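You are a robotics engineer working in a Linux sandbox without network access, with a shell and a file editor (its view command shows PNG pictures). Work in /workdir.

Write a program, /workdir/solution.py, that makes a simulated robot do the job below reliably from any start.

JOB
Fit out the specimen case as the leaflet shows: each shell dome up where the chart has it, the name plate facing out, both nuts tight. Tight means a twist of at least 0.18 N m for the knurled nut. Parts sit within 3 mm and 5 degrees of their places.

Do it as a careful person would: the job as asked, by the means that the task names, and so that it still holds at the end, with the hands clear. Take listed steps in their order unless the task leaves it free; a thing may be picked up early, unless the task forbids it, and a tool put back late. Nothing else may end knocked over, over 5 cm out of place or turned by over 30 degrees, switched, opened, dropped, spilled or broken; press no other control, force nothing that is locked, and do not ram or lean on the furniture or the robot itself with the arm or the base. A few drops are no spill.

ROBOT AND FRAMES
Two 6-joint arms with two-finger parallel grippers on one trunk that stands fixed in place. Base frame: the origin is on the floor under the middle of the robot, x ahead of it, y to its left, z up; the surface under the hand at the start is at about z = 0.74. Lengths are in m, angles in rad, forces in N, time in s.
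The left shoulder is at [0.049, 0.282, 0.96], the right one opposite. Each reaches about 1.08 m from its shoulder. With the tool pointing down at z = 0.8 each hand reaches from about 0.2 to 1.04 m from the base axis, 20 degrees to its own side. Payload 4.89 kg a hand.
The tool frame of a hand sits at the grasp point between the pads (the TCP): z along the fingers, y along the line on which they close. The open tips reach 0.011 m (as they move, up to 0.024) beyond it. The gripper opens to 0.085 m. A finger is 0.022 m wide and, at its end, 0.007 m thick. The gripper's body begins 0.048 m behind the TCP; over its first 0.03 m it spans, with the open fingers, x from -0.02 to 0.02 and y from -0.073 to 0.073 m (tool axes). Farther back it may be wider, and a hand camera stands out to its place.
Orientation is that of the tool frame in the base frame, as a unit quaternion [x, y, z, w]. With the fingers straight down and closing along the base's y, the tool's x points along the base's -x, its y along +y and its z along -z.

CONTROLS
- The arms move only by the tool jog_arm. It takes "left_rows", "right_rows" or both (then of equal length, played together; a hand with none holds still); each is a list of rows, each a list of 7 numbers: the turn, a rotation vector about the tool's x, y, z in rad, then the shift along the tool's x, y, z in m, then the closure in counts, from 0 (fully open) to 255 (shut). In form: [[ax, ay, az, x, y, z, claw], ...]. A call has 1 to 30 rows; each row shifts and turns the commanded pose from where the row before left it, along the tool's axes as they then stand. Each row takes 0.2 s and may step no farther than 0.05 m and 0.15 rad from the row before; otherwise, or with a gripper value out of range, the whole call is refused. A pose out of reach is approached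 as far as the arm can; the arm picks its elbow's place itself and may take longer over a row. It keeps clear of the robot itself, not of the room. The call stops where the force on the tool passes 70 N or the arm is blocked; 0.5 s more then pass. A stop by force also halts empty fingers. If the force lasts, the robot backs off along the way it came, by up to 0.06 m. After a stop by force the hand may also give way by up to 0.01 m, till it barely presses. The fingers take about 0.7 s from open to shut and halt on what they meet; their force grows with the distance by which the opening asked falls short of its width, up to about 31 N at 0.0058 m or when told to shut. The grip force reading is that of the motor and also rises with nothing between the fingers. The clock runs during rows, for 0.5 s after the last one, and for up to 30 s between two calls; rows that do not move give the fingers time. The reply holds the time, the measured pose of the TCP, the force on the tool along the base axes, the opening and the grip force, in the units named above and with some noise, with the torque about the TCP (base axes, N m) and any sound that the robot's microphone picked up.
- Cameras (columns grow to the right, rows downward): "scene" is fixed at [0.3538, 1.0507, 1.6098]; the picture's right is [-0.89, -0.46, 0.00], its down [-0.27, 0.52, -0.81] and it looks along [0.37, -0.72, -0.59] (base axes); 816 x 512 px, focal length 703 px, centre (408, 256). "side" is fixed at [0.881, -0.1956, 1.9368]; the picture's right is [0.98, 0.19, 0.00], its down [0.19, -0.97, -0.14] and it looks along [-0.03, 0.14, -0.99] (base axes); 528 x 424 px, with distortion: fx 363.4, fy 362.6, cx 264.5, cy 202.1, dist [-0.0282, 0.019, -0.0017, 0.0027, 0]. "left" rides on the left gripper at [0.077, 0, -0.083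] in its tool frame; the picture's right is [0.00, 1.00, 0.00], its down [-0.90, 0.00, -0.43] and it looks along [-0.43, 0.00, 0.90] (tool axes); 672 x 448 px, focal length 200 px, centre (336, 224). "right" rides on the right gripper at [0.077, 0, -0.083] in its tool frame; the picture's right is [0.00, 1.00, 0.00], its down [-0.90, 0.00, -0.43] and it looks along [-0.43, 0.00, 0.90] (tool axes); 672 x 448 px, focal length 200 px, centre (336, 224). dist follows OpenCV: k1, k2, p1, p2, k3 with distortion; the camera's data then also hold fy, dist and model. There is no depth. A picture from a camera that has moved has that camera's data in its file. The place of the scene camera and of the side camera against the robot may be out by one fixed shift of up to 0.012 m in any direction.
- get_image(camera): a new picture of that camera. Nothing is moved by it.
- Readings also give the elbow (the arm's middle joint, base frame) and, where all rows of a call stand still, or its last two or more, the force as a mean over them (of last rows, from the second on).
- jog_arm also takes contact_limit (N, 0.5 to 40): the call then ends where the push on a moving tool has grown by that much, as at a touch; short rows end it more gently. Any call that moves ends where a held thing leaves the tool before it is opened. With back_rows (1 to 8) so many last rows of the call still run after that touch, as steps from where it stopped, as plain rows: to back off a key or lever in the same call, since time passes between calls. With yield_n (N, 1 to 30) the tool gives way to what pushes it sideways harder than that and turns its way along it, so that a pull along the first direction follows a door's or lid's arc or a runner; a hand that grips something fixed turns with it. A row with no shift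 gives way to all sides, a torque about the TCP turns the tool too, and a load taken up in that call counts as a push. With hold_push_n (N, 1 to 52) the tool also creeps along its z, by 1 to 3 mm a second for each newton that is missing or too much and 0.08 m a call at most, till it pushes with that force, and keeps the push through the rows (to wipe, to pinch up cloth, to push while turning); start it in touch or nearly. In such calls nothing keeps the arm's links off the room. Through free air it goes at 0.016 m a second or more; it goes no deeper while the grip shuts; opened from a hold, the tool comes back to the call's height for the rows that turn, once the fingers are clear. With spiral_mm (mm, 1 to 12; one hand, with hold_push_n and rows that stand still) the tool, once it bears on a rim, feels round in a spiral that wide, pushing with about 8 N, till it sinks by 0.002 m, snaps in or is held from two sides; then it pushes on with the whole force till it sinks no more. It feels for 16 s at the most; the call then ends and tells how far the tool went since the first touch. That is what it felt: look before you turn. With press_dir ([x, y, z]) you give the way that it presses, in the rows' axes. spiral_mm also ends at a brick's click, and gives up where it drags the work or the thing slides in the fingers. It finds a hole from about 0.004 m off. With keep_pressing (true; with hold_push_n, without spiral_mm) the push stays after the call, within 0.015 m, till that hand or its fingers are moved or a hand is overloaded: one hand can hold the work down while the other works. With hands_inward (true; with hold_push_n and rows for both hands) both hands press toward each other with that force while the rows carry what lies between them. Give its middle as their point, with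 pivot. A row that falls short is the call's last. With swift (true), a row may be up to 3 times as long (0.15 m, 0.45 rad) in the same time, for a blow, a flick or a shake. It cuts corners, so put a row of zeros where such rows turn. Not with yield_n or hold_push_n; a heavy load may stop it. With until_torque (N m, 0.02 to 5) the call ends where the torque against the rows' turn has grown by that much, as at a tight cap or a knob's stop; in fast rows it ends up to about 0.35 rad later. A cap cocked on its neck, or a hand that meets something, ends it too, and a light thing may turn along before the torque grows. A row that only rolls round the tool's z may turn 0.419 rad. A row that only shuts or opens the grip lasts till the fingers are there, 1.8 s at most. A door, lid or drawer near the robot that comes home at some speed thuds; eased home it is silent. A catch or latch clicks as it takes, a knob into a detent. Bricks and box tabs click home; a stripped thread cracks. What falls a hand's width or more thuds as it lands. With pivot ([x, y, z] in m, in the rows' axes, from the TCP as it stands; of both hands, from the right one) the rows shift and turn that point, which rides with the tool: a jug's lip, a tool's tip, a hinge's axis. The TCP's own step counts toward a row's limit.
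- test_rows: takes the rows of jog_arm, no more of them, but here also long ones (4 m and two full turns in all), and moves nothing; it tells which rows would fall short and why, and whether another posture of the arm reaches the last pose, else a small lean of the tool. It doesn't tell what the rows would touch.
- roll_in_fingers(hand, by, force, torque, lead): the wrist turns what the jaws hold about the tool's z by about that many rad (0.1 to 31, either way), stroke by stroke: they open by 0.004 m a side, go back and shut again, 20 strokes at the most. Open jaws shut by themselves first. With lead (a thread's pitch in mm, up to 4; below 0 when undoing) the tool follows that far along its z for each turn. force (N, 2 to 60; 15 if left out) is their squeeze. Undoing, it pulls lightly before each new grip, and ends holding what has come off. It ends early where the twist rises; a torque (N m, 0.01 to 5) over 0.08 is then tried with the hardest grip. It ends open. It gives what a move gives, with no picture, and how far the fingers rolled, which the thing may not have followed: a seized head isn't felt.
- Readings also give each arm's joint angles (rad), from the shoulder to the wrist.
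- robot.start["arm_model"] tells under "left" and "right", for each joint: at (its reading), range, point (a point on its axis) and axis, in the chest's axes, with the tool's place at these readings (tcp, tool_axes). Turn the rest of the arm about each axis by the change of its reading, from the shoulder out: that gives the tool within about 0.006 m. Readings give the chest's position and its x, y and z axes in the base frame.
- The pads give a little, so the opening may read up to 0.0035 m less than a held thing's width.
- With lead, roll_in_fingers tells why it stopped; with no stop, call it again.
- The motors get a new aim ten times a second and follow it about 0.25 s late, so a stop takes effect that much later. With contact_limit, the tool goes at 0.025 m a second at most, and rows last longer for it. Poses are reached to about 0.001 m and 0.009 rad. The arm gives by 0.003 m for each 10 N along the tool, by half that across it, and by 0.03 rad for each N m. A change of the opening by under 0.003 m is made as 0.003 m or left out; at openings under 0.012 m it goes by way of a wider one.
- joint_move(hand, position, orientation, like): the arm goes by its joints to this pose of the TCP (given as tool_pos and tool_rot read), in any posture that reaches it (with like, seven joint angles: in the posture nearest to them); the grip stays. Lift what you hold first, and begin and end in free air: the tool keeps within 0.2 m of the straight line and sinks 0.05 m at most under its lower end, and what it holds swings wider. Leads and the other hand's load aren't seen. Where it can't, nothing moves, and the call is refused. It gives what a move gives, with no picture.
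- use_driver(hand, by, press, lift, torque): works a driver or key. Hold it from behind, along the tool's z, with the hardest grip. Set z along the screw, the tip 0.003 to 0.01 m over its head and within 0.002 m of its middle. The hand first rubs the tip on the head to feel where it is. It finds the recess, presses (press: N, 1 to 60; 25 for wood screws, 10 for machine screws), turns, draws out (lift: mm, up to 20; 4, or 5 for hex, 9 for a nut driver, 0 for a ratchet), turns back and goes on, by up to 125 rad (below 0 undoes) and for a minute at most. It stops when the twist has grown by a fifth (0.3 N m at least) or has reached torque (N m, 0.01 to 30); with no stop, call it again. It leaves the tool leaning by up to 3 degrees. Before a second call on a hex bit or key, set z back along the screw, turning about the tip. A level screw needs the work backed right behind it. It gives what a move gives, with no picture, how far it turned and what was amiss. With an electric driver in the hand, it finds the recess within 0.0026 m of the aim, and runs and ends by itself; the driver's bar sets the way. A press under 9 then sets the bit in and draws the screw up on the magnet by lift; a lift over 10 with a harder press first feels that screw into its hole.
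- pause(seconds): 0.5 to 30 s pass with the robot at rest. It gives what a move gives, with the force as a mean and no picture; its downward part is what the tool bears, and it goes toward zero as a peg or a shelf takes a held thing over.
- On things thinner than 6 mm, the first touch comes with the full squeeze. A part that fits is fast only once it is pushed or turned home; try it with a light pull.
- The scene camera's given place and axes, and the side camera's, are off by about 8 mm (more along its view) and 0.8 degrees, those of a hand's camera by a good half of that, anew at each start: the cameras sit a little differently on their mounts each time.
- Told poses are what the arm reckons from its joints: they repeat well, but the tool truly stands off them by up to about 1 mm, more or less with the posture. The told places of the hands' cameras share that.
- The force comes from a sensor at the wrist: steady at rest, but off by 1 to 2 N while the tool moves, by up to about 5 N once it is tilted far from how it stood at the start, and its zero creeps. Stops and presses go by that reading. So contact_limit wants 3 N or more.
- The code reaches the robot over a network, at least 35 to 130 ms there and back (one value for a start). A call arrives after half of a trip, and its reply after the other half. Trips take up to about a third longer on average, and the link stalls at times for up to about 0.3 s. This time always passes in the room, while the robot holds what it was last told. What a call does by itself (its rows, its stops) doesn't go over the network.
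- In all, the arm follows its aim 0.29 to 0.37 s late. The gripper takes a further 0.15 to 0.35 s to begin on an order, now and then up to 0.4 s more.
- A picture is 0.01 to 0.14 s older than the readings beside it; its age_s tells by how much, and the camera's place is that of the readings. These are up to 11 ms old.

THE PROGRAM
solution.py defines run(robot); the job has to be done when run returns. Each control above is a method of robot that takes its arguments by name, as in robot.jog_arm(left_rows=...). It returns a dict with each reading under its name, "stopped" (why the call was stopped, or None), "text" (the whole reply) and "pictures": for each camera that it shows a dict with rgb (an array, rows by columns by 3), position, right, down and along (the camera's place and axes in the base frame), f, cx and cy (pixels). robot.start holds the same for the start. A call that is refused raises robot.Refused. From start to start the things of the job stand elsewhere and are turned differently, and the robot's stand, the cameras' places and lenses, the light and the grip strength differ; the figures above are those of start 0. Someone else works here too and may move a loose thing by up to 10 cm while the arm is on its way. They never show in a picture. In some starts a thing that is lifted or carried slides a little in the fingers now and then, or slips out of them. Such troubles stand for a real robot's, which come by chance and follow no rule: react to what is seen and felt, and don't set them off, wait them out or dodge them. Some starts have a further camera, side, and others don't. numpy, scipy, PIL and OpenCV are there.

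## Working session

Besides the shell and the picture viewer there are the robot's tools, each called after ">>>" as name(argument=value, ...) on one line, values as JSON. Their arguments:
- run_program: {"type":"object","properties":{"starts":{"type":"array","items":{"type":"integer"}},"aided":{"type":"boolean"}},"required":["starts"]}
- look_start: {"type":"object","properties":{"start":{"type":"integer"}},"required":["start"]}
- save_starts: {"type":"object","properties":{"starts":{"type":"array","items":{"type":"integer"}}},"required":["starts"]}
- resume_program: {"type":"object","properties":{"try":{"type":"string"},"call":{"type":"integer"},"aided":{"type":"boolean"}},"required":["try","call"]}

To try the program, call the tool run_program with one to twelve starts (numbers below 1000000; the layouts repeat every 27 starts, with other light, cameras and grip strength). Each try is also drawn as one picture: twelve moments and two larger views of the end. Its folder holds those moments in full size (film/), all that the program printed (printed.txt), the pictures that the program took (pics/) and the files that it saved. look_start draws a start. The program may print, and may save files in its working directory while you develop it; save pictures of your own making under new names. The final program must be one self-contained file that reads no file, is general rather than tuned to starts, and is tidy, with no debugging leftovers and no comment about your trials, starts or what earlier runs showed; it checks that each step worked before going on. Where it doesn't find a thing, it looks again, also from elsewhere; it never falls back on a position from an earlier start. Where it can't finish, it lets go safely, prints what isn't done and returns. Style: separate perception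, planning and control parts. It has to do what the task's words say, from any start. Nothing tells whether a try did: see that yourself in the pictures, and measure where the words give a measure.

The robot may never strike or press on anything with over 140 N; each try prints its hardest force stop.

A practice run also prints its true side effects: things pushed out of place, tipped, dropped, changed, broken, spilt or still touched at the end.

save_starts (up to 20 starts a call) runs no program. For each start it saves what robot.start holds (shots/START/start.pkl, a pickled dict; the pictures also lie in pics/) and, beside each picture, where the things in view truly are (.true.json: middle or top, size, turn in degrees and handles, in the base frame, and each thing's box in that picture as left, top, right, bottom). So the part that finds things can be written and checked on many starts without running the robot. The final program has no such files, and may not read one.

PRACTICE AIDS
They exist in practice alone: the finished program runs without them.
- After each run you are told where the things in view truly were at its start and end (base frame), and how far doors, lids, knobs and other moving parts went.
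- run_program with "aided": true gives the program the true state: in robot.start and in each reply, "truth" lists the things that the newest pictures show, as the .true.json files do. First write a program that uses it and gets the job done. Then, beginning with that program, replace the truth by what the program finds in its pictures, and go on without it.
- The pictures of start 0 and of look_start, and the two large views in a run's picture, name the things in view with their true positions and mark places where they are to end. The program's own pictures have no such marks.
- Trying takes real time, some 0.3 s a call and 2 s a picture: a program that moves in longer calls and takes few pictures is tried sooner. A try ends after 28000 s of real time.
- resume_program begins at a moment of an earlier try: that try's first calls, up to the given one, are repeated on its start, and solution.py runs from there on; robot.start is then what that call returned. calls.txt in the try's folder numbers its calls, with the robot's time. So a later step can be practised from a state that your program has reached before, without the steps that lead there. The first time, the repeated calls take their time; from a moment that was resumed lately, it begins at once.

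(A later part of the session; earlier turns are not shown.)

```bash
cd /workdir; ls; wc -l dev/src/*
```

```text
dev
pics
runs
shots
solution.py
start0
v
    86 dev/src/a_base.py
   185 dev/src/b_things.py
   401 dev/src/c_see.py
   187 dev/src/d_shells.py
    86 dev/src/d_tumbled.py
   364 dev/src/e_plan.py
   146 dev/src/f_ctl.py
   781 dev/src/g_job.py
    91 dev/src/z_debug.py
  2327 total
```

```bash
cd /workdir/dev; cat src/g_job.py
```

```text
# ======================================================================================
# The job
# ======================================================================================

NEAR_TABLE = np.array([0.02, 0.02, 0.001, 0.003, 0.003, 0.1])
LID_IN_FINGERS = np.array([0.003, 0.003, 0.003, 0.03, 0.02, 0.03])
STRIP_IN_FINGERS = np.array([0, 0.001, 0, 0, 0, 0.01])
LOOKOUTS = {"left": ((0.88, 0.2, 0.92), (0.86, 0.45, 0.95), (0.74, 0.36, 0.92), (0.9, -0.02, 0.98)),
            "right": ((0.74, -0.1, 0.93), (0.88, -0.28, 0.95), (0.74, -0.3, 0.93), (0.9, 0.08, 0.98))}
LID_SLIDES = steps_within((0, 6 * MM, 6 * MM, 6 * DEG, 0, 9 * DEG), (1, 7, 7, 9, 1, 37))


class Job:
    def __init__(self, robot):
        self.left, self.right = Hand(robot, "left"), Hand(robot, "right")
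        self.case = self.case_start = self.work = self.lid = self.rack = None
        self.strips, self.in_rack, self.seated, self.empty_places = [], [], [], []
        self.pieces, self.on_studs, self.searched, self.fallen = {}, {}, set(), set()

    # ---- Shared steps

    def park(self, hand):
        pose = tool_pose(0.56, 0.5 * SIDES[hand.side], 0.98)
        if distance(hand.aim, pose) > 0.01:
            hand.opening = OPEN
            hand.travel(pose)

    def take_turn(self, hand):
        """Gets the other hand out of the way."""
        self.park(self.left if hand is self.right else self.right)
        return hand

    def look_from(self, hand, pose):
        hand.opening = OPEN
        hand.travel(pulled_in(hand.side, pose))
        return hand.look()

    def refit(self, body, view, others=()):
        """Finds the case or the lid again: near where it was, unless it clearly matches better farther off."""
        start, body.freedom, fits = body.pose, NEAR_TABLE, []
        pattern, name = (CASE_PATTERN, "case") if body is self.case else (LID_PATTERN, "lid")
        for wide in (False, True):
            if wide:
                yaws = yaw_of(start) + np.arange(-20, 20.1, 1.5) * DEG
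                body.pose, _ = slide_pattern(pattern, [view], Grid.around(start, 0.33, 2 * MM), yaws, (), start[2, 3])
            fit([body, *others], [view], (6, 4, 2.5, 1.5, 1.5))
            note("refit", name, wide, ps(body.pose), body.support, body.seen, "moved", distance(start, body.pose) / MM)
            if body.seen > 40 and body.support > (0.45 if distance(start, body.pose) < 3 * MM else 0.72):
                fits.append((body.support - 0.08 * wide, at_height(levelled(body.pose), start[2, 3])))
                if body.support > 0.78:
                    break
        body.pose = max(fits, key=itemgetter(0))[1] if fits else start
        if not fits:
            raise Trouble(f"the {name} is not where it was")

    def see_case(self, hand):
        over = shifted(self.case.pose, (0, 0.1 * SIDES[hand.side], 0))
        self.refit(self.case, self.look_from(hand, look_pose(hand.side, over, 0.2)))

    def find_again(self, body):
        """Finds a strip or the lid that has left its place or the fingers. Returns its uppermost face."""
        self.see_case(self.right)
        stations = ((0, 0, 0.2), (0, 0.09, 0.175), (0, -0.09, 0.175), (-0.07, 0, 0.175))
        views = [self.look_from(self.right, look_pose("right", shifted(body.pose, (dx, dy, 0)), height))
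                 for dx, dy, height in stations]
        face, merit, pose = find_fallen(body, views, self.in_rack + self.seated)
        note("fallen", FACES[body.shape].index(face), merit, ps(pose), "tilt", turn_vector(levelled(pose)[:3, :3].T @ pose[:3, :3]) / DEG, "from", ps(body.pose))
        if merit < 0.3:
            raise Trouble("a part that is not in its place wasn't found")
        if body is not self.lid and face is FACES[body.shape][0]:
            pose = levelled(pose)
        body.pose = pose @ inverse(face.frame)
        return face

    def obstacles(self, but=None):
        return ([Body(CASE_BULK, self.case.pose), Body(LID_BULK, self.lid.pose), Body(RACK_BULK, self.rack)]
                + [body for piece, body in self.pieces.items() if piece is not but])

    def in_case(self, pose):
        return clearance(pose[None, :3, 3], self.obstacles()[:1])[0] == 0

    def on_ground(self, pose):
        """The level pose on what lies below this one."""
        under = [clearance(pose[None, :3, 3], [body])[0] == 0 for body in self.obstacles()[:3]]
        heights = np.array([TABLE + CASE_FLOOR, self.lid.pose[2, 3] + GLASS_TOP, TABLE + RACK_TOP])
        return at_height(levelled(pose), heights[under].max(initial=TABLE))

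    # ---- Getting to know the table

    def find_case(self):
        for x, y in ((0.82, -0.08), (0.74, -0.2), (0.8, 0.06), (0.8, -0.35)):
            view = self.look_from(self.right, tool_pose(x, y, 0.98))
            pose, score = find_pattern(CASE_PATTERN, [view], -90 * DEG)
            note("search", ps(pose), score)
            if score > 0.5:
                return pose, view
        raise Trouble("the case wasn't found")

    def calibrated(self, views, rough):
        case = calibrate(views, rough)
        note("camera", ms(views[0].camera), case.support, ps(case.pose))
        if case.support < 0.75:
            raise Trouble("a camera could not be calibrated")
        return case

    def survey(self):
        self.take_turn(self.right)
        rough, first = self.find_case()
        x, y = rough[:2, 3]
        stations = ((-0.11, -0.32, 0.97, 0), (-0.12, -0.05, 0.89, 0), (-0.13, -0.06, 0.92, -80), (-0.13, 0.02, 0.92, 80))
        views = [first] + [self.look_from(self.right, tool_pose(x + dx, y + dy, z, yaw * DEG))
                           for dx, dy, z, yaw in stations]
        self.case = self.calibrated(views, rough)
        if not holder_shows(views, self.case.pose):
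            self.case.pose = self.case.pose @ flat(0, 0, np.pi)

        self.lid = Body(LID, find_pattern(LID_PATTERN, views[:1], -90 * DEG, [self.case])[0], ON_TABLE)
        self.refit(self.lid, views[0])
        self.case_start, self.work = self.case.pose, self.lid.pose
        self.rack, score = find_pattern(RACK_PATTERN, views[:3], 0, [self.case])
        note("case", ps(self.case.pose), "rack", ps(self.rack), score)
        if score < 0.5:
            raise Trouble("the rack wasn't found")
        self.strips = ([Body(LONG_DIVIDER, self.rack @ RACK_LONG, ON_TABLE / 5)]
                       + [Body(SHORT_DIVIDER, self.rack @ pose, ON_TABLE / 5) for pose in RACK_SHORTS]
                       + [Body(PLATE, self.rack @ RACK_PLATE, ON_TABLE / 5)])
        self.in_rack = list(self.strips)
        fit(self.in_rack, views[:2], (2.5, 2, 1.5))

        self.take_turn(self.left)
        stations = ((-0.12, 0.12, 0.9, 0), (-0.14, 0.12, 0.92, -80), (-0.14, 0.14, 0.92, 70), (-0.11, 0.26, 0.96, 0))
        self.calibrated([self.look_from(self.left, tool_pose(x + dx, y + dy, z, yaw * DEG))
                         for dx, dy, z, yaw in stations], self.case.pose)

    # ---- The lid and the case change places, so that the hands can work upright on the case

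    def grip_knob(self, target):
        """Grips the lid such that the hand can bring it to the target."""
        hand = self.take_turn(self.right)
        height = self.lid.pose[2, 3] - TABLE
        if min(abs(height), abs(height - CASE_TOP)) > 2 * MM:
            self.find_again(self.lid)
        else:
            self.refit(self.lid, self.look_from(hand, look_pose("right", self.lid.pose, 0.19 + height)))
        grip = first_in_reach("right", knob_grips(), [self.lid.pose, target], 0.05)
        if grip is None:
            raise Trouble("the lid is out of reach")
        hand.opening = 0.04
        hand.travel(raised(self.lid.pose @ grip, 0.025), CLEAR_Z + 0.02)
        if hand.touch(self.lid.pose @ grip) > 4 * MM:
            raise Trouble("the fingers met the lid from above")
        hand.grasp(self.lid, 19 * MM, 26 * MM)
        return hand

    def drag_case(self, target):
        hand, start = self.left, squared(self.case.pose)
        grip = first_in_reach("left", wall_grips(), [start, target], 0.03)
        if grip is None:
            raise Trouble("the case is out of reach")
        hand.opening = 0.03
        hand.travel(raised(start @ grip, 0.03))
        if hand.touch(start @ grip) < 3 * MM:
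            hand.grasp(self.case, 7 * MM, 15 * MM)
            hand.move(target @ grip, step=0.01, contact_limit=12)
            hand.set_opening(0.03)
            self.case.pose = at_height(levelled(self.case.pose), TABLE)
        hand.rise(0.04)

    def bring_case_near(self):
        hand = self.grip_knob(squared(self.case_start))
        aside = hand.tool_at(shifted(self.work, (0.02, -0.22, 0.066)))
        hand.carry(aside)
        for attempt in range(4):
            self.see_case(self.left)
            if distance(self.case.pose, self.work) < 0.015:
                break
            if attempt == 3:
                raise Trouble("the case could not be drawn near")
            self.drag_case(self.work)
        self.park(self.left)
        parking = lid_parking(self.case_start, self.case.pose)
        note("work", ps(self.work), "case", ps(self.case.pose), "parking", ps(parking))
        hand.carry(raised(hand.tool_at(parking), 0.008))
        hand.touch(raised(hand.tool_at(parking), -0.004), 3)
        hand.set_opening(0.04)
        hand.rise(0.03)
        self.lid.pose = parking

    def recalibrate(self, hand):
        """Sharpens the calibration with pictures from close by."""
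        self.take_turn(hand)
        side = SIDES[hand.side]
        stations = ((0.08 * side, 0.2, 0), (0.04 * side, 0.16, -85 * side), (-0.06 * side, 0.17, 0), (0, 0.16, 85 * side))
        views = [self.look_from(hand, look_pose(hand.side, shifted(self.case.pose, (0, dy, 0)), height, yaw * DEG))
                 for dy, height, yaw in stations]
        self.refit(self.case, views[0])
        case = Body(CASE, self.case.pose, ON_TABLE)
        fit([case], views, (3, 2, 1.5, 1.5), remount=True)
        note("camera", ms(hand.camera), case.support, ps(case.pose))
        self.case.pose = (case if case.support > 0.75 else self.calibrated(views, self.case.pose)).pose

    # ---- Dividers and name plate

    def grip_strip(self, hand, strip, grip):
        """Takes a standing strip by its faces."""
        tool = first_in_reach(hand.side, swayed(grip), [strip.pose], 0.03)
        if tool is None:
            raise Trouble("a part is out of reach")
        hand.opening = 0.018
        hand.travel(raised(strip.pose @ tool, 0.022))
        if hand.touch(strip.pose @ tool, step=0.004) > 2 * MM:
            raise Trouble("the fingers met a part from above")
        hand.grasp(strip, 2.5 * MM, 6.5 * MM)
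        hand.load_is_at(hand.pose @ inverse(grip))

    def take_by_edges(self, strip, face):
        hand, width = self.right, strip.shape.boxes[0, 1, 2]
        hand.opening = width + 0.012
        for tool, settled in edge_grips(strip, face):
            hand.travel(tool @ flat(0, 0, 0, -0.025))
            short = hand.touch(tool @ flat(0, 0, 0, 0.001), 3)
            note("edges", short / MM)
            if short < 4 * MM:
                hand.rise(0.0004)
                strip.pose = settled
                hand.grasp(strip, width - 4 * MM, width + 3 * MM)
                return
        raise Trouble("the fingers found no room beside a fallen part")

    def take_lying(self, strip, face, seat):
        """The right hand lifts a lying strip by its edges and tilts it; the left takes it over by its faces."""
        right, left = self.right, self.left
        if strip.shape is not PLATE:
            front = FACES[strip.shape][1]
            strip.pose, face = strip.pose @ face.frame @ inverse(front.frame), front
        grips = [face_grip(strip, OFF_CENTRE + 0.02 * lean, yaw_of(face.frame), lean) for lean in LEANS]
        grip = first_in_reach("left", grips, [self.case.pose @ seat], 0.05)
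        if grip is None:
            raise Trouble("the place for a fallen part is out of reach")
        self.take_by_edges(strip, face)
        right.carry(right.tool_at(HAND_OVER @ inverse(face.frame)))
        left.opening = 0.018
        left.travel(strip.pose @ grip @ flat(0, 0, 0, -0.04))
        left.touch(strip.pose @ grip, step=0.004)
        left.grasp(strip, 2.5 * MM, 6.5 * MM)
        right.set_opening(right.gap + 0.01)
        right.go(right.aim @ flat(0, 0, 0, -0.04))
        left.load_is_at(left.pose @ inverse(grip))
        return self.take_turn(left)

    def take_strip(self, strip, seat, along=0.0):
        """Returns the hand that holds the strip by its faces."""
        hand, grip = self.take_turn(self.right), face_grip(strip, along)
        if strip in self.in_rack:
            view = self.look_from(hand, look_pose("right", strip.pose @ flat(-0.03, 0), 0.175, yaw_of(strip.pose)))
            fit(self.in_rack, [view], (3, 2, 1.5, 1.5))
            note("rack fit", ps(strip.pose), strip.support)
        undisturbed = strip in self.in_rack and strip.support > 0.55
        self.in_rack = [other for other in self.in_rack if other is not strip]
        if not undisturbed:
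            face = self.find_again(strip)
            if face is not FACES[strip.shape][0]:
                return self.take_lying(strip, face, seat)
        self.grip_strip(hand, strip, grip)
        hand.rise(0.015, 0.008)
        return hand

    def line_up(self, hand, seat, tolerance, landmark=None):
        """Corrects the hand until a picture shows its load in line with the seat, a pose in the case."""
        for _ in range(4):
            hand.check_hold()
            part, view = hand.load, hand.look()
            part.pose = view.tool @ hand.in_hand
            if part is self.lid:
                hunt(part, view, LID_SLIDES, KNOB_MIDDLE)
            self.refit(self.case, view, [part, *self.seated])
            if landmark:
                part.pose = part.pose @ flat(end_shift(view, part, landmark, 12 * MM) or 0, 0)
            hand.in_hand, place = inverse(view.tool) @ part.pose, self.case.pose @ seat
            off = inverse(place) @ part.pose
            note("part", ps(off), part.support, part.seen, "grip", ps(inverse(hand.in_hand)), "tilt", turn_vector(off[:3, :3])[:2] / DEG)
            if abs(off[:2, 3]).max() < tolerance and abs(yaw_of(off)) < tolerance / 0.12:
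                return
            hand.go(at_height(place, 0) @ inverse(at_height(levelled(part.pose), 0)) @ view.tool)

    def rest_on_walls(self, hand, force):
        """Presses the strip that the hand holds on the walls below, which sets it level in the fingers."""
        if not hand.touch(raised(hand.aim, -0.022), force):
            raise Trouble("a part didn't come to rest on the walls")
        hand.load_is_at(at_height(levelled(hand.pose @ hand.in_hand), TABLE + CASE_TOP))

    def seat_divider(self, hand, seat, landmark):
        """Rubs a divider into its slots."""
        rim, beside = CASE_TOP - CASE_FLOOR, seat @ flat(0, 9 * MM)
        hand.carry(raised(hand.tool_at(self.case.pose @ beside), rim + 0.012))
< truncated lines 296-484 >
...       spot = free_spot({hand.side, other.side}, start, self.obstacles(piece), room)
        pose = shifted(hand.pose, spot[:3, 3] - start[:3, 3])
        self.carry_piece(hand, piece, raised(pose, 0.02))
        self.put_down(hand, pose)

    def rake(self, hand, piece, start, end):
        """Draws a far piece over the table toward the robot."""
        hand.opening = RAKE_GAP
        hand.travel(raised(start, 0.03))
        short = hand.touch(raised(start, -0.004), 3)
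        note("rake", short / MM, ps(start), ps(end))
        if short > 0.008:
            raise Trouble(f"the fingers met something behind the {piece.name}")
        hand.rise(0.0012)
        way = end[:3, 3] - start[:3, 3]
        short = hand.touch(shifted(hand.aim, way), 6, 0.005)
        self.pieces[piece].pose = shifted(self.pieces[piece].pose, way * (1 - (short + 0.006) / np.linalg.norm(way)))
        hand.go(shifted(hand.aim, -0.012 * way / np.linalg.norm(way)), step=0.005)

    def hands_for(self, start, place):
        """The hand that takes a piece where it lies, and the hand that puts it in its place."""
        hands = (self.left, self.right)
        costs = {(taker, putter): least_lean(taker.side, start) + 9 * least_lean(putter.side, place)
                 + 0.01 * (taker is not putter) + 0.001 * (taker.aim[2, 3] > 0.97) for taker in hands for putter in hands}
        return min(costs, key=costs.get)

    def fetch(self, piece, place):
        """Sees to it that a piece lies in the case, or where a hand that reaches the place can take it upright."""
        for _ in range(5):
            hand, putter = self.hands_for(self.place_of(piece), place)
            self.sight(self.take_turn(hand), piece)
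            pose = self.pieces[piece].pose
            far = least_lean(hand.side, pose) > 0
            if self.in_case(pose) or hand is putter and not far:
                return hand, putter
            lane = far and rake_way(hand.side, piece, pose, self.obstacles(piece))
            if lane:
                self.rake(hand, piece, *lane)
            else:
                self.take_piece(hand, piece)
                self.set_aside(hand, piece, putter)
        raise Trouble(f"the {piece.name} could not be brought within reach")

    def take_shell(self, hand, shell):
        (self.take_from_cell if self.in_case(self.pieces[shell].pose) else self.take_piece)(hand, shell)

    def inspect(self, shell):
        """Looks at a shell on the open table from several sides. Returns its pose with its tilt."""
        place = self.pieces[shell].pose
        views = [self.look_from(self.left, look_pose("left", shifted(place, (dx, dy, 0)), 0.165))
                 for dx, dy in ((0, 0), (-0.02, 0.11), (-0.1, 0), (-0.02, -0.11))]
        pose = shell_attitude(views, shell, place)
        note("INSPECTED", shell.name, SPY[0].n, ps(place))
        note("attitude", shell.name, ps(pose), "tilt", tilt_of(pose) / DEG, self.true(shell, pose))
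        return pose

    def turn_over(self, shell, grip):
        """Takes a shell by its rim with a leaning hand, and lets it go with the hand laid over the other way."""
        hand = self.left
        hand.opening = shell.length * MM + 0.01
        hand.travel(raised(grip, 0.035))
        if hand.touch(grip, 3) > 5 * MM:
            raise Trouble(f"the hand met something beside the {shell.name}")
        hand.rise(0.001)
        hand.grasp(self.pieces[shell], 0.7 * shell.height * MM, OPEN)
        end = laying_pose(hand.pose, self.obstacles(shell))
        upright = [tool_pose(*pose[:2, 3], TABLE + 0.075, tool_yaw(pose)) for pose in (grip, end)]
        hand.carry(raised(end, 0.03), [raised(hand.aim, 0.03), *upright, raised(end, 0.045)])
        short = hand.touch(end, 3)
        note("laid", short / MM, hand.gap / MM)
        hand.check_hold()
        hand.set_opening(hand.gap + 0.02)
        hand.go(hand.aim @ flat(0.01, 0, 0, -0.04), raised(end, 0.06), raised(upright[1], 0.015), step=0.02)

    def right_shell(self, shell):
        """Sees to it that a shell that fell lies dome up on the table."""
        for _ in range(10):
            hand, _ = self.fetch(shell, flat(0.7, 0.5))
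            grip, obstacles = None, self.obstacles(shell)
            if hand is self.left and clearance(self.pieces[shell].pose[None, :3, 3], obstacles)[0] > 0.04:
                pose = self.inspect(shell)
                if pose[2, 2] > 0.5:
                    self.fallen.remove(shell)
                    return
                grip = turning_grip(shell, pose, obstacles)
            if grip is not None:
                self.turn_over(shell, grip)
                continue
            self.take_shell(hand, shell)
            if hand.load:
                self.set_aside(hand, shell, self.left, 0.15)
        raise Trouble(f"the {shell.name} could not be turned dome up")

    def tool_in_cell(self, hand, shell, slide):
        """The fingers open across an oblong shell; for a round one, along a diagonal or as they stand in the cell."""
        place, yaw = self.case.pose @ cell_seat(shell.name), tool_yaw(hand.aim)
        if shell.oblong:
            yaw += wrap(tool_yaw(hand.tool_at(place)) - yaw, np.pi)
        elif not slide:
            diagonals = wrap(yaw_of(self.case.pose) + np.array([DIAGONAL, -DIAGONAL]), np.pi)
            yaw = diagonals[abs(diagonals - yaw).argmin()]
        return tool_for(place, hand.in_hand, yaw if abs(yaw) < 110 * DEG else wrap(yaw, np.pi))

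    def put_in_cell(self, hand, shell):
        slide = distance(hand.load.pose, self.case.pose @ cell_seat(shell.name)) < 0.025
        if slide:
            hand.rise(0.001)
            hand.touch(at_height(self.tool_in_cell(hand, shell, slide), hand.aim[2, 3]), 4)
        else:
            above = CASE_TOP - CASE_FLOOR + 0.008
            over = raised(self.tool_in_cell(hand, shell, slide), above)
            self.carry_piece(hand, shell, over, lane_to(over, hand.aim, self.case.pose))
            self.refit(self.case, hand.look(), self.seated)
            hand.go(raised(self.tool_in_cell(hand, shell, slide), above - 0.004))
        self.put_down(hand, self.tool_in_cell(hand, shell, slide), (3.4 if shell.oblong else 4.5) * MM)

    def place_shell(self, shell, allowance):
        """The allowance is a share of the job's tolerance; it grows with each correction."""
        seat = cell_seat(shell.name)
        if shell in self.fallen:
            self.right_shell(shell)
        for leniency in (0, 0, 0.1, 0.2, 0.4, 0.8):
            hand, putter = self.fetch(shell, self.case.pose @ seat)
            pose = self.pieces[shell].pose
            off = misplacement(shell, pose, self.case.pose @ seat)
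            if off < allowance + leniency:
                if off > 1:
                    print(f"The {shell.name} lies a little off its place.")
                return
            self.take_shell(hand, shell)
            if not hand.load:
                continue
            if hand is putter and (not shell.oblong or hand.gap < (shell.width + 1.5) * MM):
                self.put_in_cell(hand, shell)
            else:
                self.set_aside(hand, shell, putter)
        raise Trouble(f"the {shell.name} didn't come to its place")

    # ---- Lid and nuts

    def fit_lid(self):
        seat = inverse(self.case.pose) @ squared(self.case.pose @ SEAT_LID)
        hand = self.grip_knob(self.case.pose @ seat)
        hand.go(pulled_in("right", raised(hand.aim, 0.02)), step=0.01)
        self.lid.freedom = LID_IN_FINGERS
        for radius in (2.2 * MM, 3 * MM, 3 * MM):
            hand.carry(raised(hand.tool_at(self.case.pose @ seat), STUD_TOP - CASE_TOP + 0.006))
            self.line_up(hand, seat, 0.7 * MM)
            hand.touch(raised(hand.aim, TABLE + STUD_TOP - 0.0015 - self.lid.pose[2, 3]), 3, 0.001)
            hand.go(*spiral(hand.aim, radius, 3 * MM))
            hand.touch(raised(hand.aim, -0.02), 8)
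            hand.check_hold()
            note("lid", ps(inverse(self.case.pose @ seat) @ self.lid.pose))
            if self.lid.pose[2, 3] < TABLE + CASE_TOP + 2.5 * MM:
                hand.set_opening(0.04)
                hand.rise(0.03)
                self.lid.pose, self.case.shape = self.case.pose @ seat, SHUT_CASE
                return
        raise Trouble("the lid didn't go down over the studs")

    def follow_case(self, view):
        """Finds the shut case again, and its lid with it."""
        self.refit(self.case, view)
        self.lid.pose = squared(self.case.pose @ SEAT_LID)

    def nut_seat(self, nut):
        return sorted(SEAT_NUTS, key=lambda seat: -(self.case.pose @ seat)[1, 3])[NUTS.index(nut)]

    def start_nut(self, nut):
        """Sets a nut on its stud, and keeps hold of it."""
        seat = self.nut_seat(nut)
        hand, _ = self.fetch(nut, self.case.pose @ seat)
        self.take_piece(hand, nut)
        above = at_height(seat, STUD_TOP + 0.006)
        over = raised(tool_for(self.case.pose @ above, hand.in_hand, 0), 0.01)
        self.carry_piece(hand, nut, over, lane_to(over, hand.aim, self.case.pose))
        self.follow_case(hand.look())
        hand.go(tool_for(self.case.pose @ above, hand.in_hand, 0))
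        hand.touch(raised(hand.aim, -0.015), 3, 0.001)
        for radius in (2 * MM, 3.5 * MM, 3.5 * MM, None):
            hand.check_hold()
            note("nut", ps(inverse(self.case.pose @ seat) @ hand.load.pose))
            sunk = TABLE + STUD_TOP - hand.load.pose[2, 3]
            if sunk > 3.5 * MM:
                return hand
            if not radius or sunk < -1.3 * MM:
                break
            hand.go(*spiral(hand.aim, radius, 1.5 * MM))
            hand.touch(raised(hand.aim, -0.009), 3, 0.001)
        self.set_aside(hand, nut, hand)
        raise Trouble("a nut didn't go onto its stud")

    def regrip_nut(self, nut):
        seat = self.nut_seat(nut)
        hand = self.take_turn(self.hands_for(self.case.pose @ seat, self.case.pose @ seat)[1])
        self.follow_case(self.look_from(hand, look_pose(hand.side, self.case.pose @ seat, 0.2)))
        self.pieces[nut].pose = raised(self.case.pose @ seat, self.on_studs[nut])
        grip = flat(*self.pieces[nut].pose[:2, 3], 0, self.pieces[nut].pose[2, 3]) @ grip_at(0, 0, 2 * MM, 0, 0, 0.026)
        hand.opening = 0.038
        hand.travel(raised(grip, 0.025))
        hand.touch(grip)
        hand.grasp(self.pieces[nut], 20 * MM, 30 * MM)
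        return hand

    def fit_nut(self, nut):
        hand = self.regrip_nut(nut) if nut in self.on_studs else self.start_nut(nut)
        self.on_studs[nut], torque = 0.0, nut_torque(hand.squeeze)
        tight = any(hand.screw(31, 1.0, torque) for _ in range(4))
        hand.unwind()
        if torque < MOST_TORQUE:
            hand.set_opening(0)
            hand.move(hand.aim @ flat(0, 0, 0.3), step=0.005, until_torque=MOST_TORQUE)
            hand.set_opening(0.036)
        probe = self.case.pose @ self.nut_seat(nut) @ grip_at(0, 0, NUT_HEIGHT, -yaw_of(self.case.pose), 0, 0.015)
        hand.rise(0.025)
        hand.set_opening(0.015)
        proud = self.on_studs[nut] = hand.touch(raised(probe, -0.006), 3) - 6 * MM
        hand.rise(0.03)
        note("proud", proud / MM, tight)
        if proud < -4 * MM:
            del self.on_studs[nut], self.pieces[nut]
            raise Trouble("a nut is not on its stud")
        if proud > 2.5 * MM or not tight:
            raise Trouble("a nut is not tight on the lid")

    def return_case(self):
        target = squared(self.case_start @ SEAT_LID)
        hand = self.grip_knob(target)
        before = self.lid.pose
        hand.move(hand.tool_at(target), step=0.005, contact_limit=15)
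        hand.set_opening(0.04)
        hand.rise(0.03)
        self.lid.pose = at_height(levelled(self.lid.pose), target[2, 3])
        self.case.pose = self.lid.pose @ inverse(before) @ self.case.pose

    # ---- The whole job

    def let_go(self):
        """Sets down what a hand still holds, and draws both hands back."""
        for hand in (self.left, self.right):
            if hand.opening == 0:
                self.fallen |= {piece for piece, body in self.pieces.items() if body is hand.last_load
                                and (body.pose - self.on_ground(body.pose))[2, 3] > 0.012}
                hand.set_opening(0)
            if hand.pinching:
                hand.touch(raised(hand.aim, -0.08), 3)
                hand.set_opening(hand.gap + 0.006)
            hand.move(pulled_in(hand.side, at_height(hand.aim, max(CLEAR_Z, hand.aim[2, 3]))))

    def attempt(self, name, step, *arguments):
        try:
            step(*arguments)
        except (Trouble, ValueError) as trouble:
            print(f"{name}: {trouble}")
            note(traceback.format_exc() if isinstance(trouble, ValueError) else None)
            self.let_go()
            return False
        note(self.checkpoint(name))
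        return True

    def finish(self, steps):
        """Tries each step, and comes back to those that failed. Returns the names of those that stay undone."""
        for _ in range(3):
            steps = [step for step in steps if not (self.attempt(*step) or self.attempt(*step))]
        return [step[0] for step in steps]

    def stages(self):
        """The stages of the job in their order, each as a function that lists its steps."""
        def shells(what, allowance):
            return [(f"{what} {shell.name}", self.place_shell, shell, allowance)
                    for shell in filling_order(self.case.pose, self.pieces)]

        return {
            "finding the things": lambda: [("survey", self.survey)],
            "bringing the case within reach": lambda: [("case", self.bring_case_near)],
            "calibrating": lambda: [(f"{hand.side} camera", self.recalibrate, hand) for hand in (self.left, self.right)],
            "the long divider": lambda: [("long divider", self.fit_long)],
            "the short dividers": lambda: [(f"short divider {k + 1}", self.fit_short, k) for k in range(4)],
            "finding the shells": lambda: [("search", self.search, list(SHELLS.values()))],
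            "the shells": lambda: shells("placing the", 0.82),
            "the name plate": lambda: [("name plate", self.fit_plate)],
            "checking the shells": lambda: shells("checking the", 1.0),
            "the lid": lambda: [("lid", self.fit_lid)],
            "the nuts": lambda: [(nut.name, self.fit_nut, nut) for nut in NUTS],
            "putting the case back": lambda: [("finished case", self.return_case)]}


def run(robot):
    job = Job(robot)
    stages = job.stages()
    for number, (stage, steps) in enumerate(stages.items()):
        undone = job.finish(steps())
        if undone:
            print(f"Not done: {', '.join(undone)}. Not begun: {', '.join(list(stages)[number + 1:]) or 'nothing'}.")
            break
    else:
        print("The case is fitted out.")
    job.finish([(f"parking the {hand.side} hand", job.park, hand) for hand in (job.left, job.right)])
```

```bash
cd /workdir/dev; sed -n 290,490p src/g_job.py
```

```text
        hand.load_is_at(at_height(levelled(hand.pose @ hand.in_hand), TABLE + CASE_TOP))

    def seat_divider(self, hand, seat, landmark):
        """Rubs a divider into its slots."""
        rim, beside = CASE_TOP - CASE_FLOOR, seat @ flat(0, 9 * MM)
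        hand.carry(raised(hand.tool_at(self.case.pose @ beside), rim + 0.012))
        divider = hand.load
        divider.freedom = STRIP_IN_FINGERS
        self.line_up(hand, beside, 1.5 * MM, landmark)
        self.rest_on_walls(hand, 6)
        above = raised(hand.tool_at(self.case.pose @ seat), rim + 0.004)
        hand.go(raised(hand.aim, 0.004), above, step=0.005)
        self.line_up(hand, seat, 0.7 * MM, landmark)
        hand.rise(-0.0055, 0.003)
        for _ in range(3):
            hand.go(*spiral(hand.aim, 2.2 * MM, 3 * MM))
            hand.touch(at_height(hand.aim, above[2, 3] - rim - 0.008), 8, 0.004)
            hand.check_hold()
            note("left", (divider.pose[2, 3] - TABLE - CASE_FLOOR) / MM, "grip", ps(inverse(self.case.pose @ seat) @ hand.pose))
            if divider.pose[2, 3] < TABLE + CASE_FLOOR + 4 * MM:
                hand.set_opening(0.016)
                hand.rise(0.04)
                self.seated.append(Body(divider.shape, self.case.pose @ seat))
                return
        raise Trouble("a divider didn't go down into its slots")

    def fit_long(self):
        seat = inverse(self.case.pose) @ squared(self.case.pose @ SEAT_LONG, 90 * DEG)
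        self.seat_divider(self.take_strip(self.strips[0], seat), seat, -94 * MM)

    def fit_short(self, number):
        seat = sorted(SEAT_SHORTS, key=lambda seat: -(self.case.pose @ seat)[1, 3])[number]
        seat = inverse(self.case.pose) @ squared(self.case.pose @ seat, 0)
        self.seat_divider(self.take_strip(self.strips[1 + number], seat, OFF_CENTRE), seat, -72.5 * MM)

    def insert_plate(self, hand):
        """One corner goes down the wall into the holder and on to its end; the other follows, and the plate drops."""
        on_wall = flat(0, -76 * MM, 0, CASE_TOP + 0.012)
        hand.carry(hand.tool_at(self.case.pose @ on_wall))
        self.refit(self.case, hand.look(), self.seated)
        hand.go(hand.tool_at(self.case.pose @ on_wall))
        self.rest_on_walls(hand, 0.5 * hand.squeeze)

        def corner_at(x, y, z, lean=6 * DEG):
            return hand.tool_at(self.case.pose @ plate_by_corner(x * MM, y * MM, z * MM, lean))

        hand.go(raised(hand.aim, 0.003), corner_at(24.5, -85, 41), corner_at(24.5, -85, 28), step=0.005)
        hand.go(corner_at(24.5, -80.2, 28), step=0.002)
        short = hand.touch(corner_at(24.5, -80.2, 21.5), 6, 0.0015)
        note("corner in", short / MM)
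        if short > 1.5 * MM:
            hand.go(corner_at(24.5, -85, 28), corner_at(24.5, -85, 45), step=0.005)
            return False
        for _ in range(3):
            end = 36.7 - hand.touch(corner_at(36, -80.2, 21.5), 3, 0.001) / MM
            if end > 30.2:
                break
        note("end", end)
        hand.go(corner_at(end, -80.5, 21.5, 0), step=0.001)
        hand.touch(corner_at(end, -80.8, 14, 0), 4, 0.001)
        hand.check_hold()
        note("plate", ps(inverse(self.case.pose @ SEAT_PLATE) @ hand.load.pose))
        hand.rise(0.001)
        hand.set_opening(0.015)
        return True

    def fit_plate(self):
        plate = self.strips[5]
        hand = self.take_strip(plate, SEAT_PLATE)
        for _ in range(4):
            if not self.insert_plate(hand):
                continue
            probe = self.case.pose @ SEAT_PLATE @ grip_at(0, 9 * MM, PLATE_HEIGHT, 0, 0, 0.015)
            hand.go(raised(hand.aim, 0.018), raised(probe, 0.022))
            proud = hand.touch(raised(probe, -0.004), 5) - 4 * MM
            hand.rise(0.03)
            note("proud", proud / MM)
            if proud < -3 * MM:
                raise Trouble("the name plate is not in its holder")
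            if proud < 2.5 * MM:
                return
            plate.pose = raised(self.case.pose @ SEAT_PLATE, proud)
            self.grip_strip(hand, plate, grip_at(0, 0, max(31.5 * MM - proud, 17.5 * MM), 0, 0, 4 * MM))
        raise Trouble("the name plate didn't go into its holder")

    # ---- Shells and nuts

    def loose(self, pieces):
        return [piece for piece in pieces if piece not in self.pieces or not self.in_case(self.pieces[piece].pose)]

    def overview(self, hand, wide):
        """Pictures of the table on a hand's side; a wide overview takes in the middle too."""
        y, side = (self.case.pose if hand is self.left else self.rack)[1, 3], hand.side
        stations = LOOKOUTS[side] if wide else LOOKOUTS[side][:3]
        return [self.look_from(self.take_turn(hand), tool_pose(x, y + dy, z)) for x, dy, z in stations]

    def search(self, pieces):
        """Maps the loose shells or nuts: the first time from their side of the table, then from all sides."""
        own, other = (self.right, self.left) if pieces is NUTS else (self.left, self.right)
        wide, blank = own in self.searched, self.obstacles()[:3] + self.empty_places
        views = (self.overview(other, wide) if wide else []) + self.overview(own, wide)
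        self.searched.add(own)
        found = (dict(zip(self.loose(NUTS), find_nuts(views, blank))) if pieces is NUTS
                 else find_shells(views, self.loose(pieces), blank))
        note("found", wide, *(f"{piece.name} {ps(pose)}" for piece, pose in found.items()))
        self.pieces.update({piece: Body(piece.bulk, pose) for piece, pose in found.items()})

    def place_of(self, piece):
        if piece not in self.pieces:
            self.search(NUTS if piece in NUTS else list(SHELLS.values()))
        if piece not in self.pieces:
            self.empty_places = []
            raise Trouble(f"the {piece.name} wasn't found")
        return self.on_ground(self.pieces[piece].pose)

    def sight(self, hand, piece):
        """Finds a piece exactly, from straight above."""
        for _ in range(4):
            rough = self.place_of(piece)
            lean = least_lean(hand.side, rough)
            view = self.look_from(hand, look_pose(hand.side, rough, 0.165 + 0.03 * (lean > 0), 0, lean))
            blank = []
            if piece not in NUTS:
                blank = [self.case, *self.seated]
                if self.in_case(rough):
                    self.refit(self.case, view, self.seated)
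            rims = [rough] + [raised(rough, 0.65 * piece.height * MM)] * (piece in self.fallen)
            others = [body for other, body in self.pieces.items() if other is not piece]
            for radius, hidden in ((0.02, blank), (0.11, blank + others)):
                pose, score = max((locate_piece(view, piece, rim, radius, hidden) for rim in rims), key=itemgetter(1))
                note("sight", piece.name, radius, ps(pose), score, "in case", ps(inverse(self.case.pose) @ pose), self.true(piece, pose))
                if score > (0.42 if self.in_case(pose) or piece in self.fallen else 0.5):
                    break
            else:
                break
            self.pieces[piece].pose = self.on_ground(pose)
            if distance(pose, rough) < 0.012:
                return
        self.empty_places = self.empty_places[-1:] + [self.pieces.pop(piece)]
        raise Trouble(f"the {piece.name} is not where it was")

    def feel_down(self, hand, pinch, height):
        """Lowers the open fingers round a piece. Returns how high over the ground they met something."""
        hand.opening = pinch.opening
        tool = raised(pinch.tool, tip_reach(pinch.opening) - tip_reach(pinch.width))
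        hand.travel(raised(tool, height))
        short = hand.touch(raised(tool, -0.004), 3) - 0.004
        note("down", "width", pinch.width / MM, "opening", pinch.opening / MM, "room", pinch.room / MM, "high", short / MM, "yaw", tool_yaw(tool) / DEG)
        return short

    def pick_up(self, hand, piece, pinch):
        """Shuts the fingers, which draw the piece to the middle between them."""
        hand.rise(max(tip_reach(pinch.width) - tip_reach(pinch.opening), 0) + 0.0004)
        across = (pinch.tool[:3, 1] @ (hand.pose - pinch.tool)[:3, 3]) * pinch.tool[:3, 1]
        self.pieces[piece].pose = shifted(pinch.settled, across)
        hand.grasp(self.pieces[piece], 0.7 * piece.height * MM, OPEN)
        note("gap", hand.gap / MM)

    def take_piece(self, hand, piece):
        pinch = table_pinch(hand.side, piece, self.pieces[piece].pose, self.obstacles(piece))
        if self.feel_down(hand, pinch, 0.03) > 0.005:
            self.pieces = {known: body for known, body in self.pieces.items() if self.in_case(body.pose)}
            raise Trouble(f"the fingers met something beside the {piece.name}")
        self.pick_up(hand, piece, pinch)

    def take_from_cell(self, hand, shell):
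        """Takes a shell, or, where a finger finds no room beside it, pushes it toward the middle of its cell."""
        pose = self.pieces[shell].pose
        cell = self.case.pose @ nearest_cell(inverse(self.case.pose) @ pose)
        pinch = cell_pinch(shell, pose, cell)
        if self.feel_down(hand, pinch, 0.036) < 0.0025:
            self.pick_up(hand, shell, pinch)
            return
        hand.rise(0.0004)
        hand.set_opening(np.clip(pinch.opening - 2 * distance(pose, pinch.settled), 0.013, pinch.opening - 0.004))
        hand.set_opening(pinch.opening)
        hand.rise(0.035)

    def carry_piece(self, hand, piece, end, via=()):
        studs = [Body(STUD_BULK, at_height(self.case.pose @ seat, TABLE)) for seat in SEAT_NUTS]
        way = low_way(hand.side, [hand.aim, *via, end], hand.in_hand, self.obstacles(piece) + studs + self.in_rack)
        hand.carry(end, way)

    def put_down(self, hand, pose, play=4.5 * MM):
        """Lowers the load until it bears, and opens the fingers by that much."""
        short = hand.touch(raised(pose, -0.004), 3)
        note("put", short / MM, hand.gap / MM)
        hand.check_hold()
        hand.set_opening(hand.gap + play)
        hand.rise(0.035, 0.01)

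    def set_aside(self, hand, piece, other, room=0.06):
        """Puts the piece that a hand holds where the other hand, which may be the same, can take it upright."""
        start = hand.load.pose
        spot = free_spot({hand.side, other.side}, start, self.obstacles(piece), room)
        pose = shifted(hand.pose, spot[:3, 3] - start[:3, 3])
        self.carry_piece(hand, piece, raised(pose, 0.02))
        self.put_down(hand, pose)

    def rake(self, hand, piece, start, end):
        """Draws a far piece over the table toward the robot."""
```

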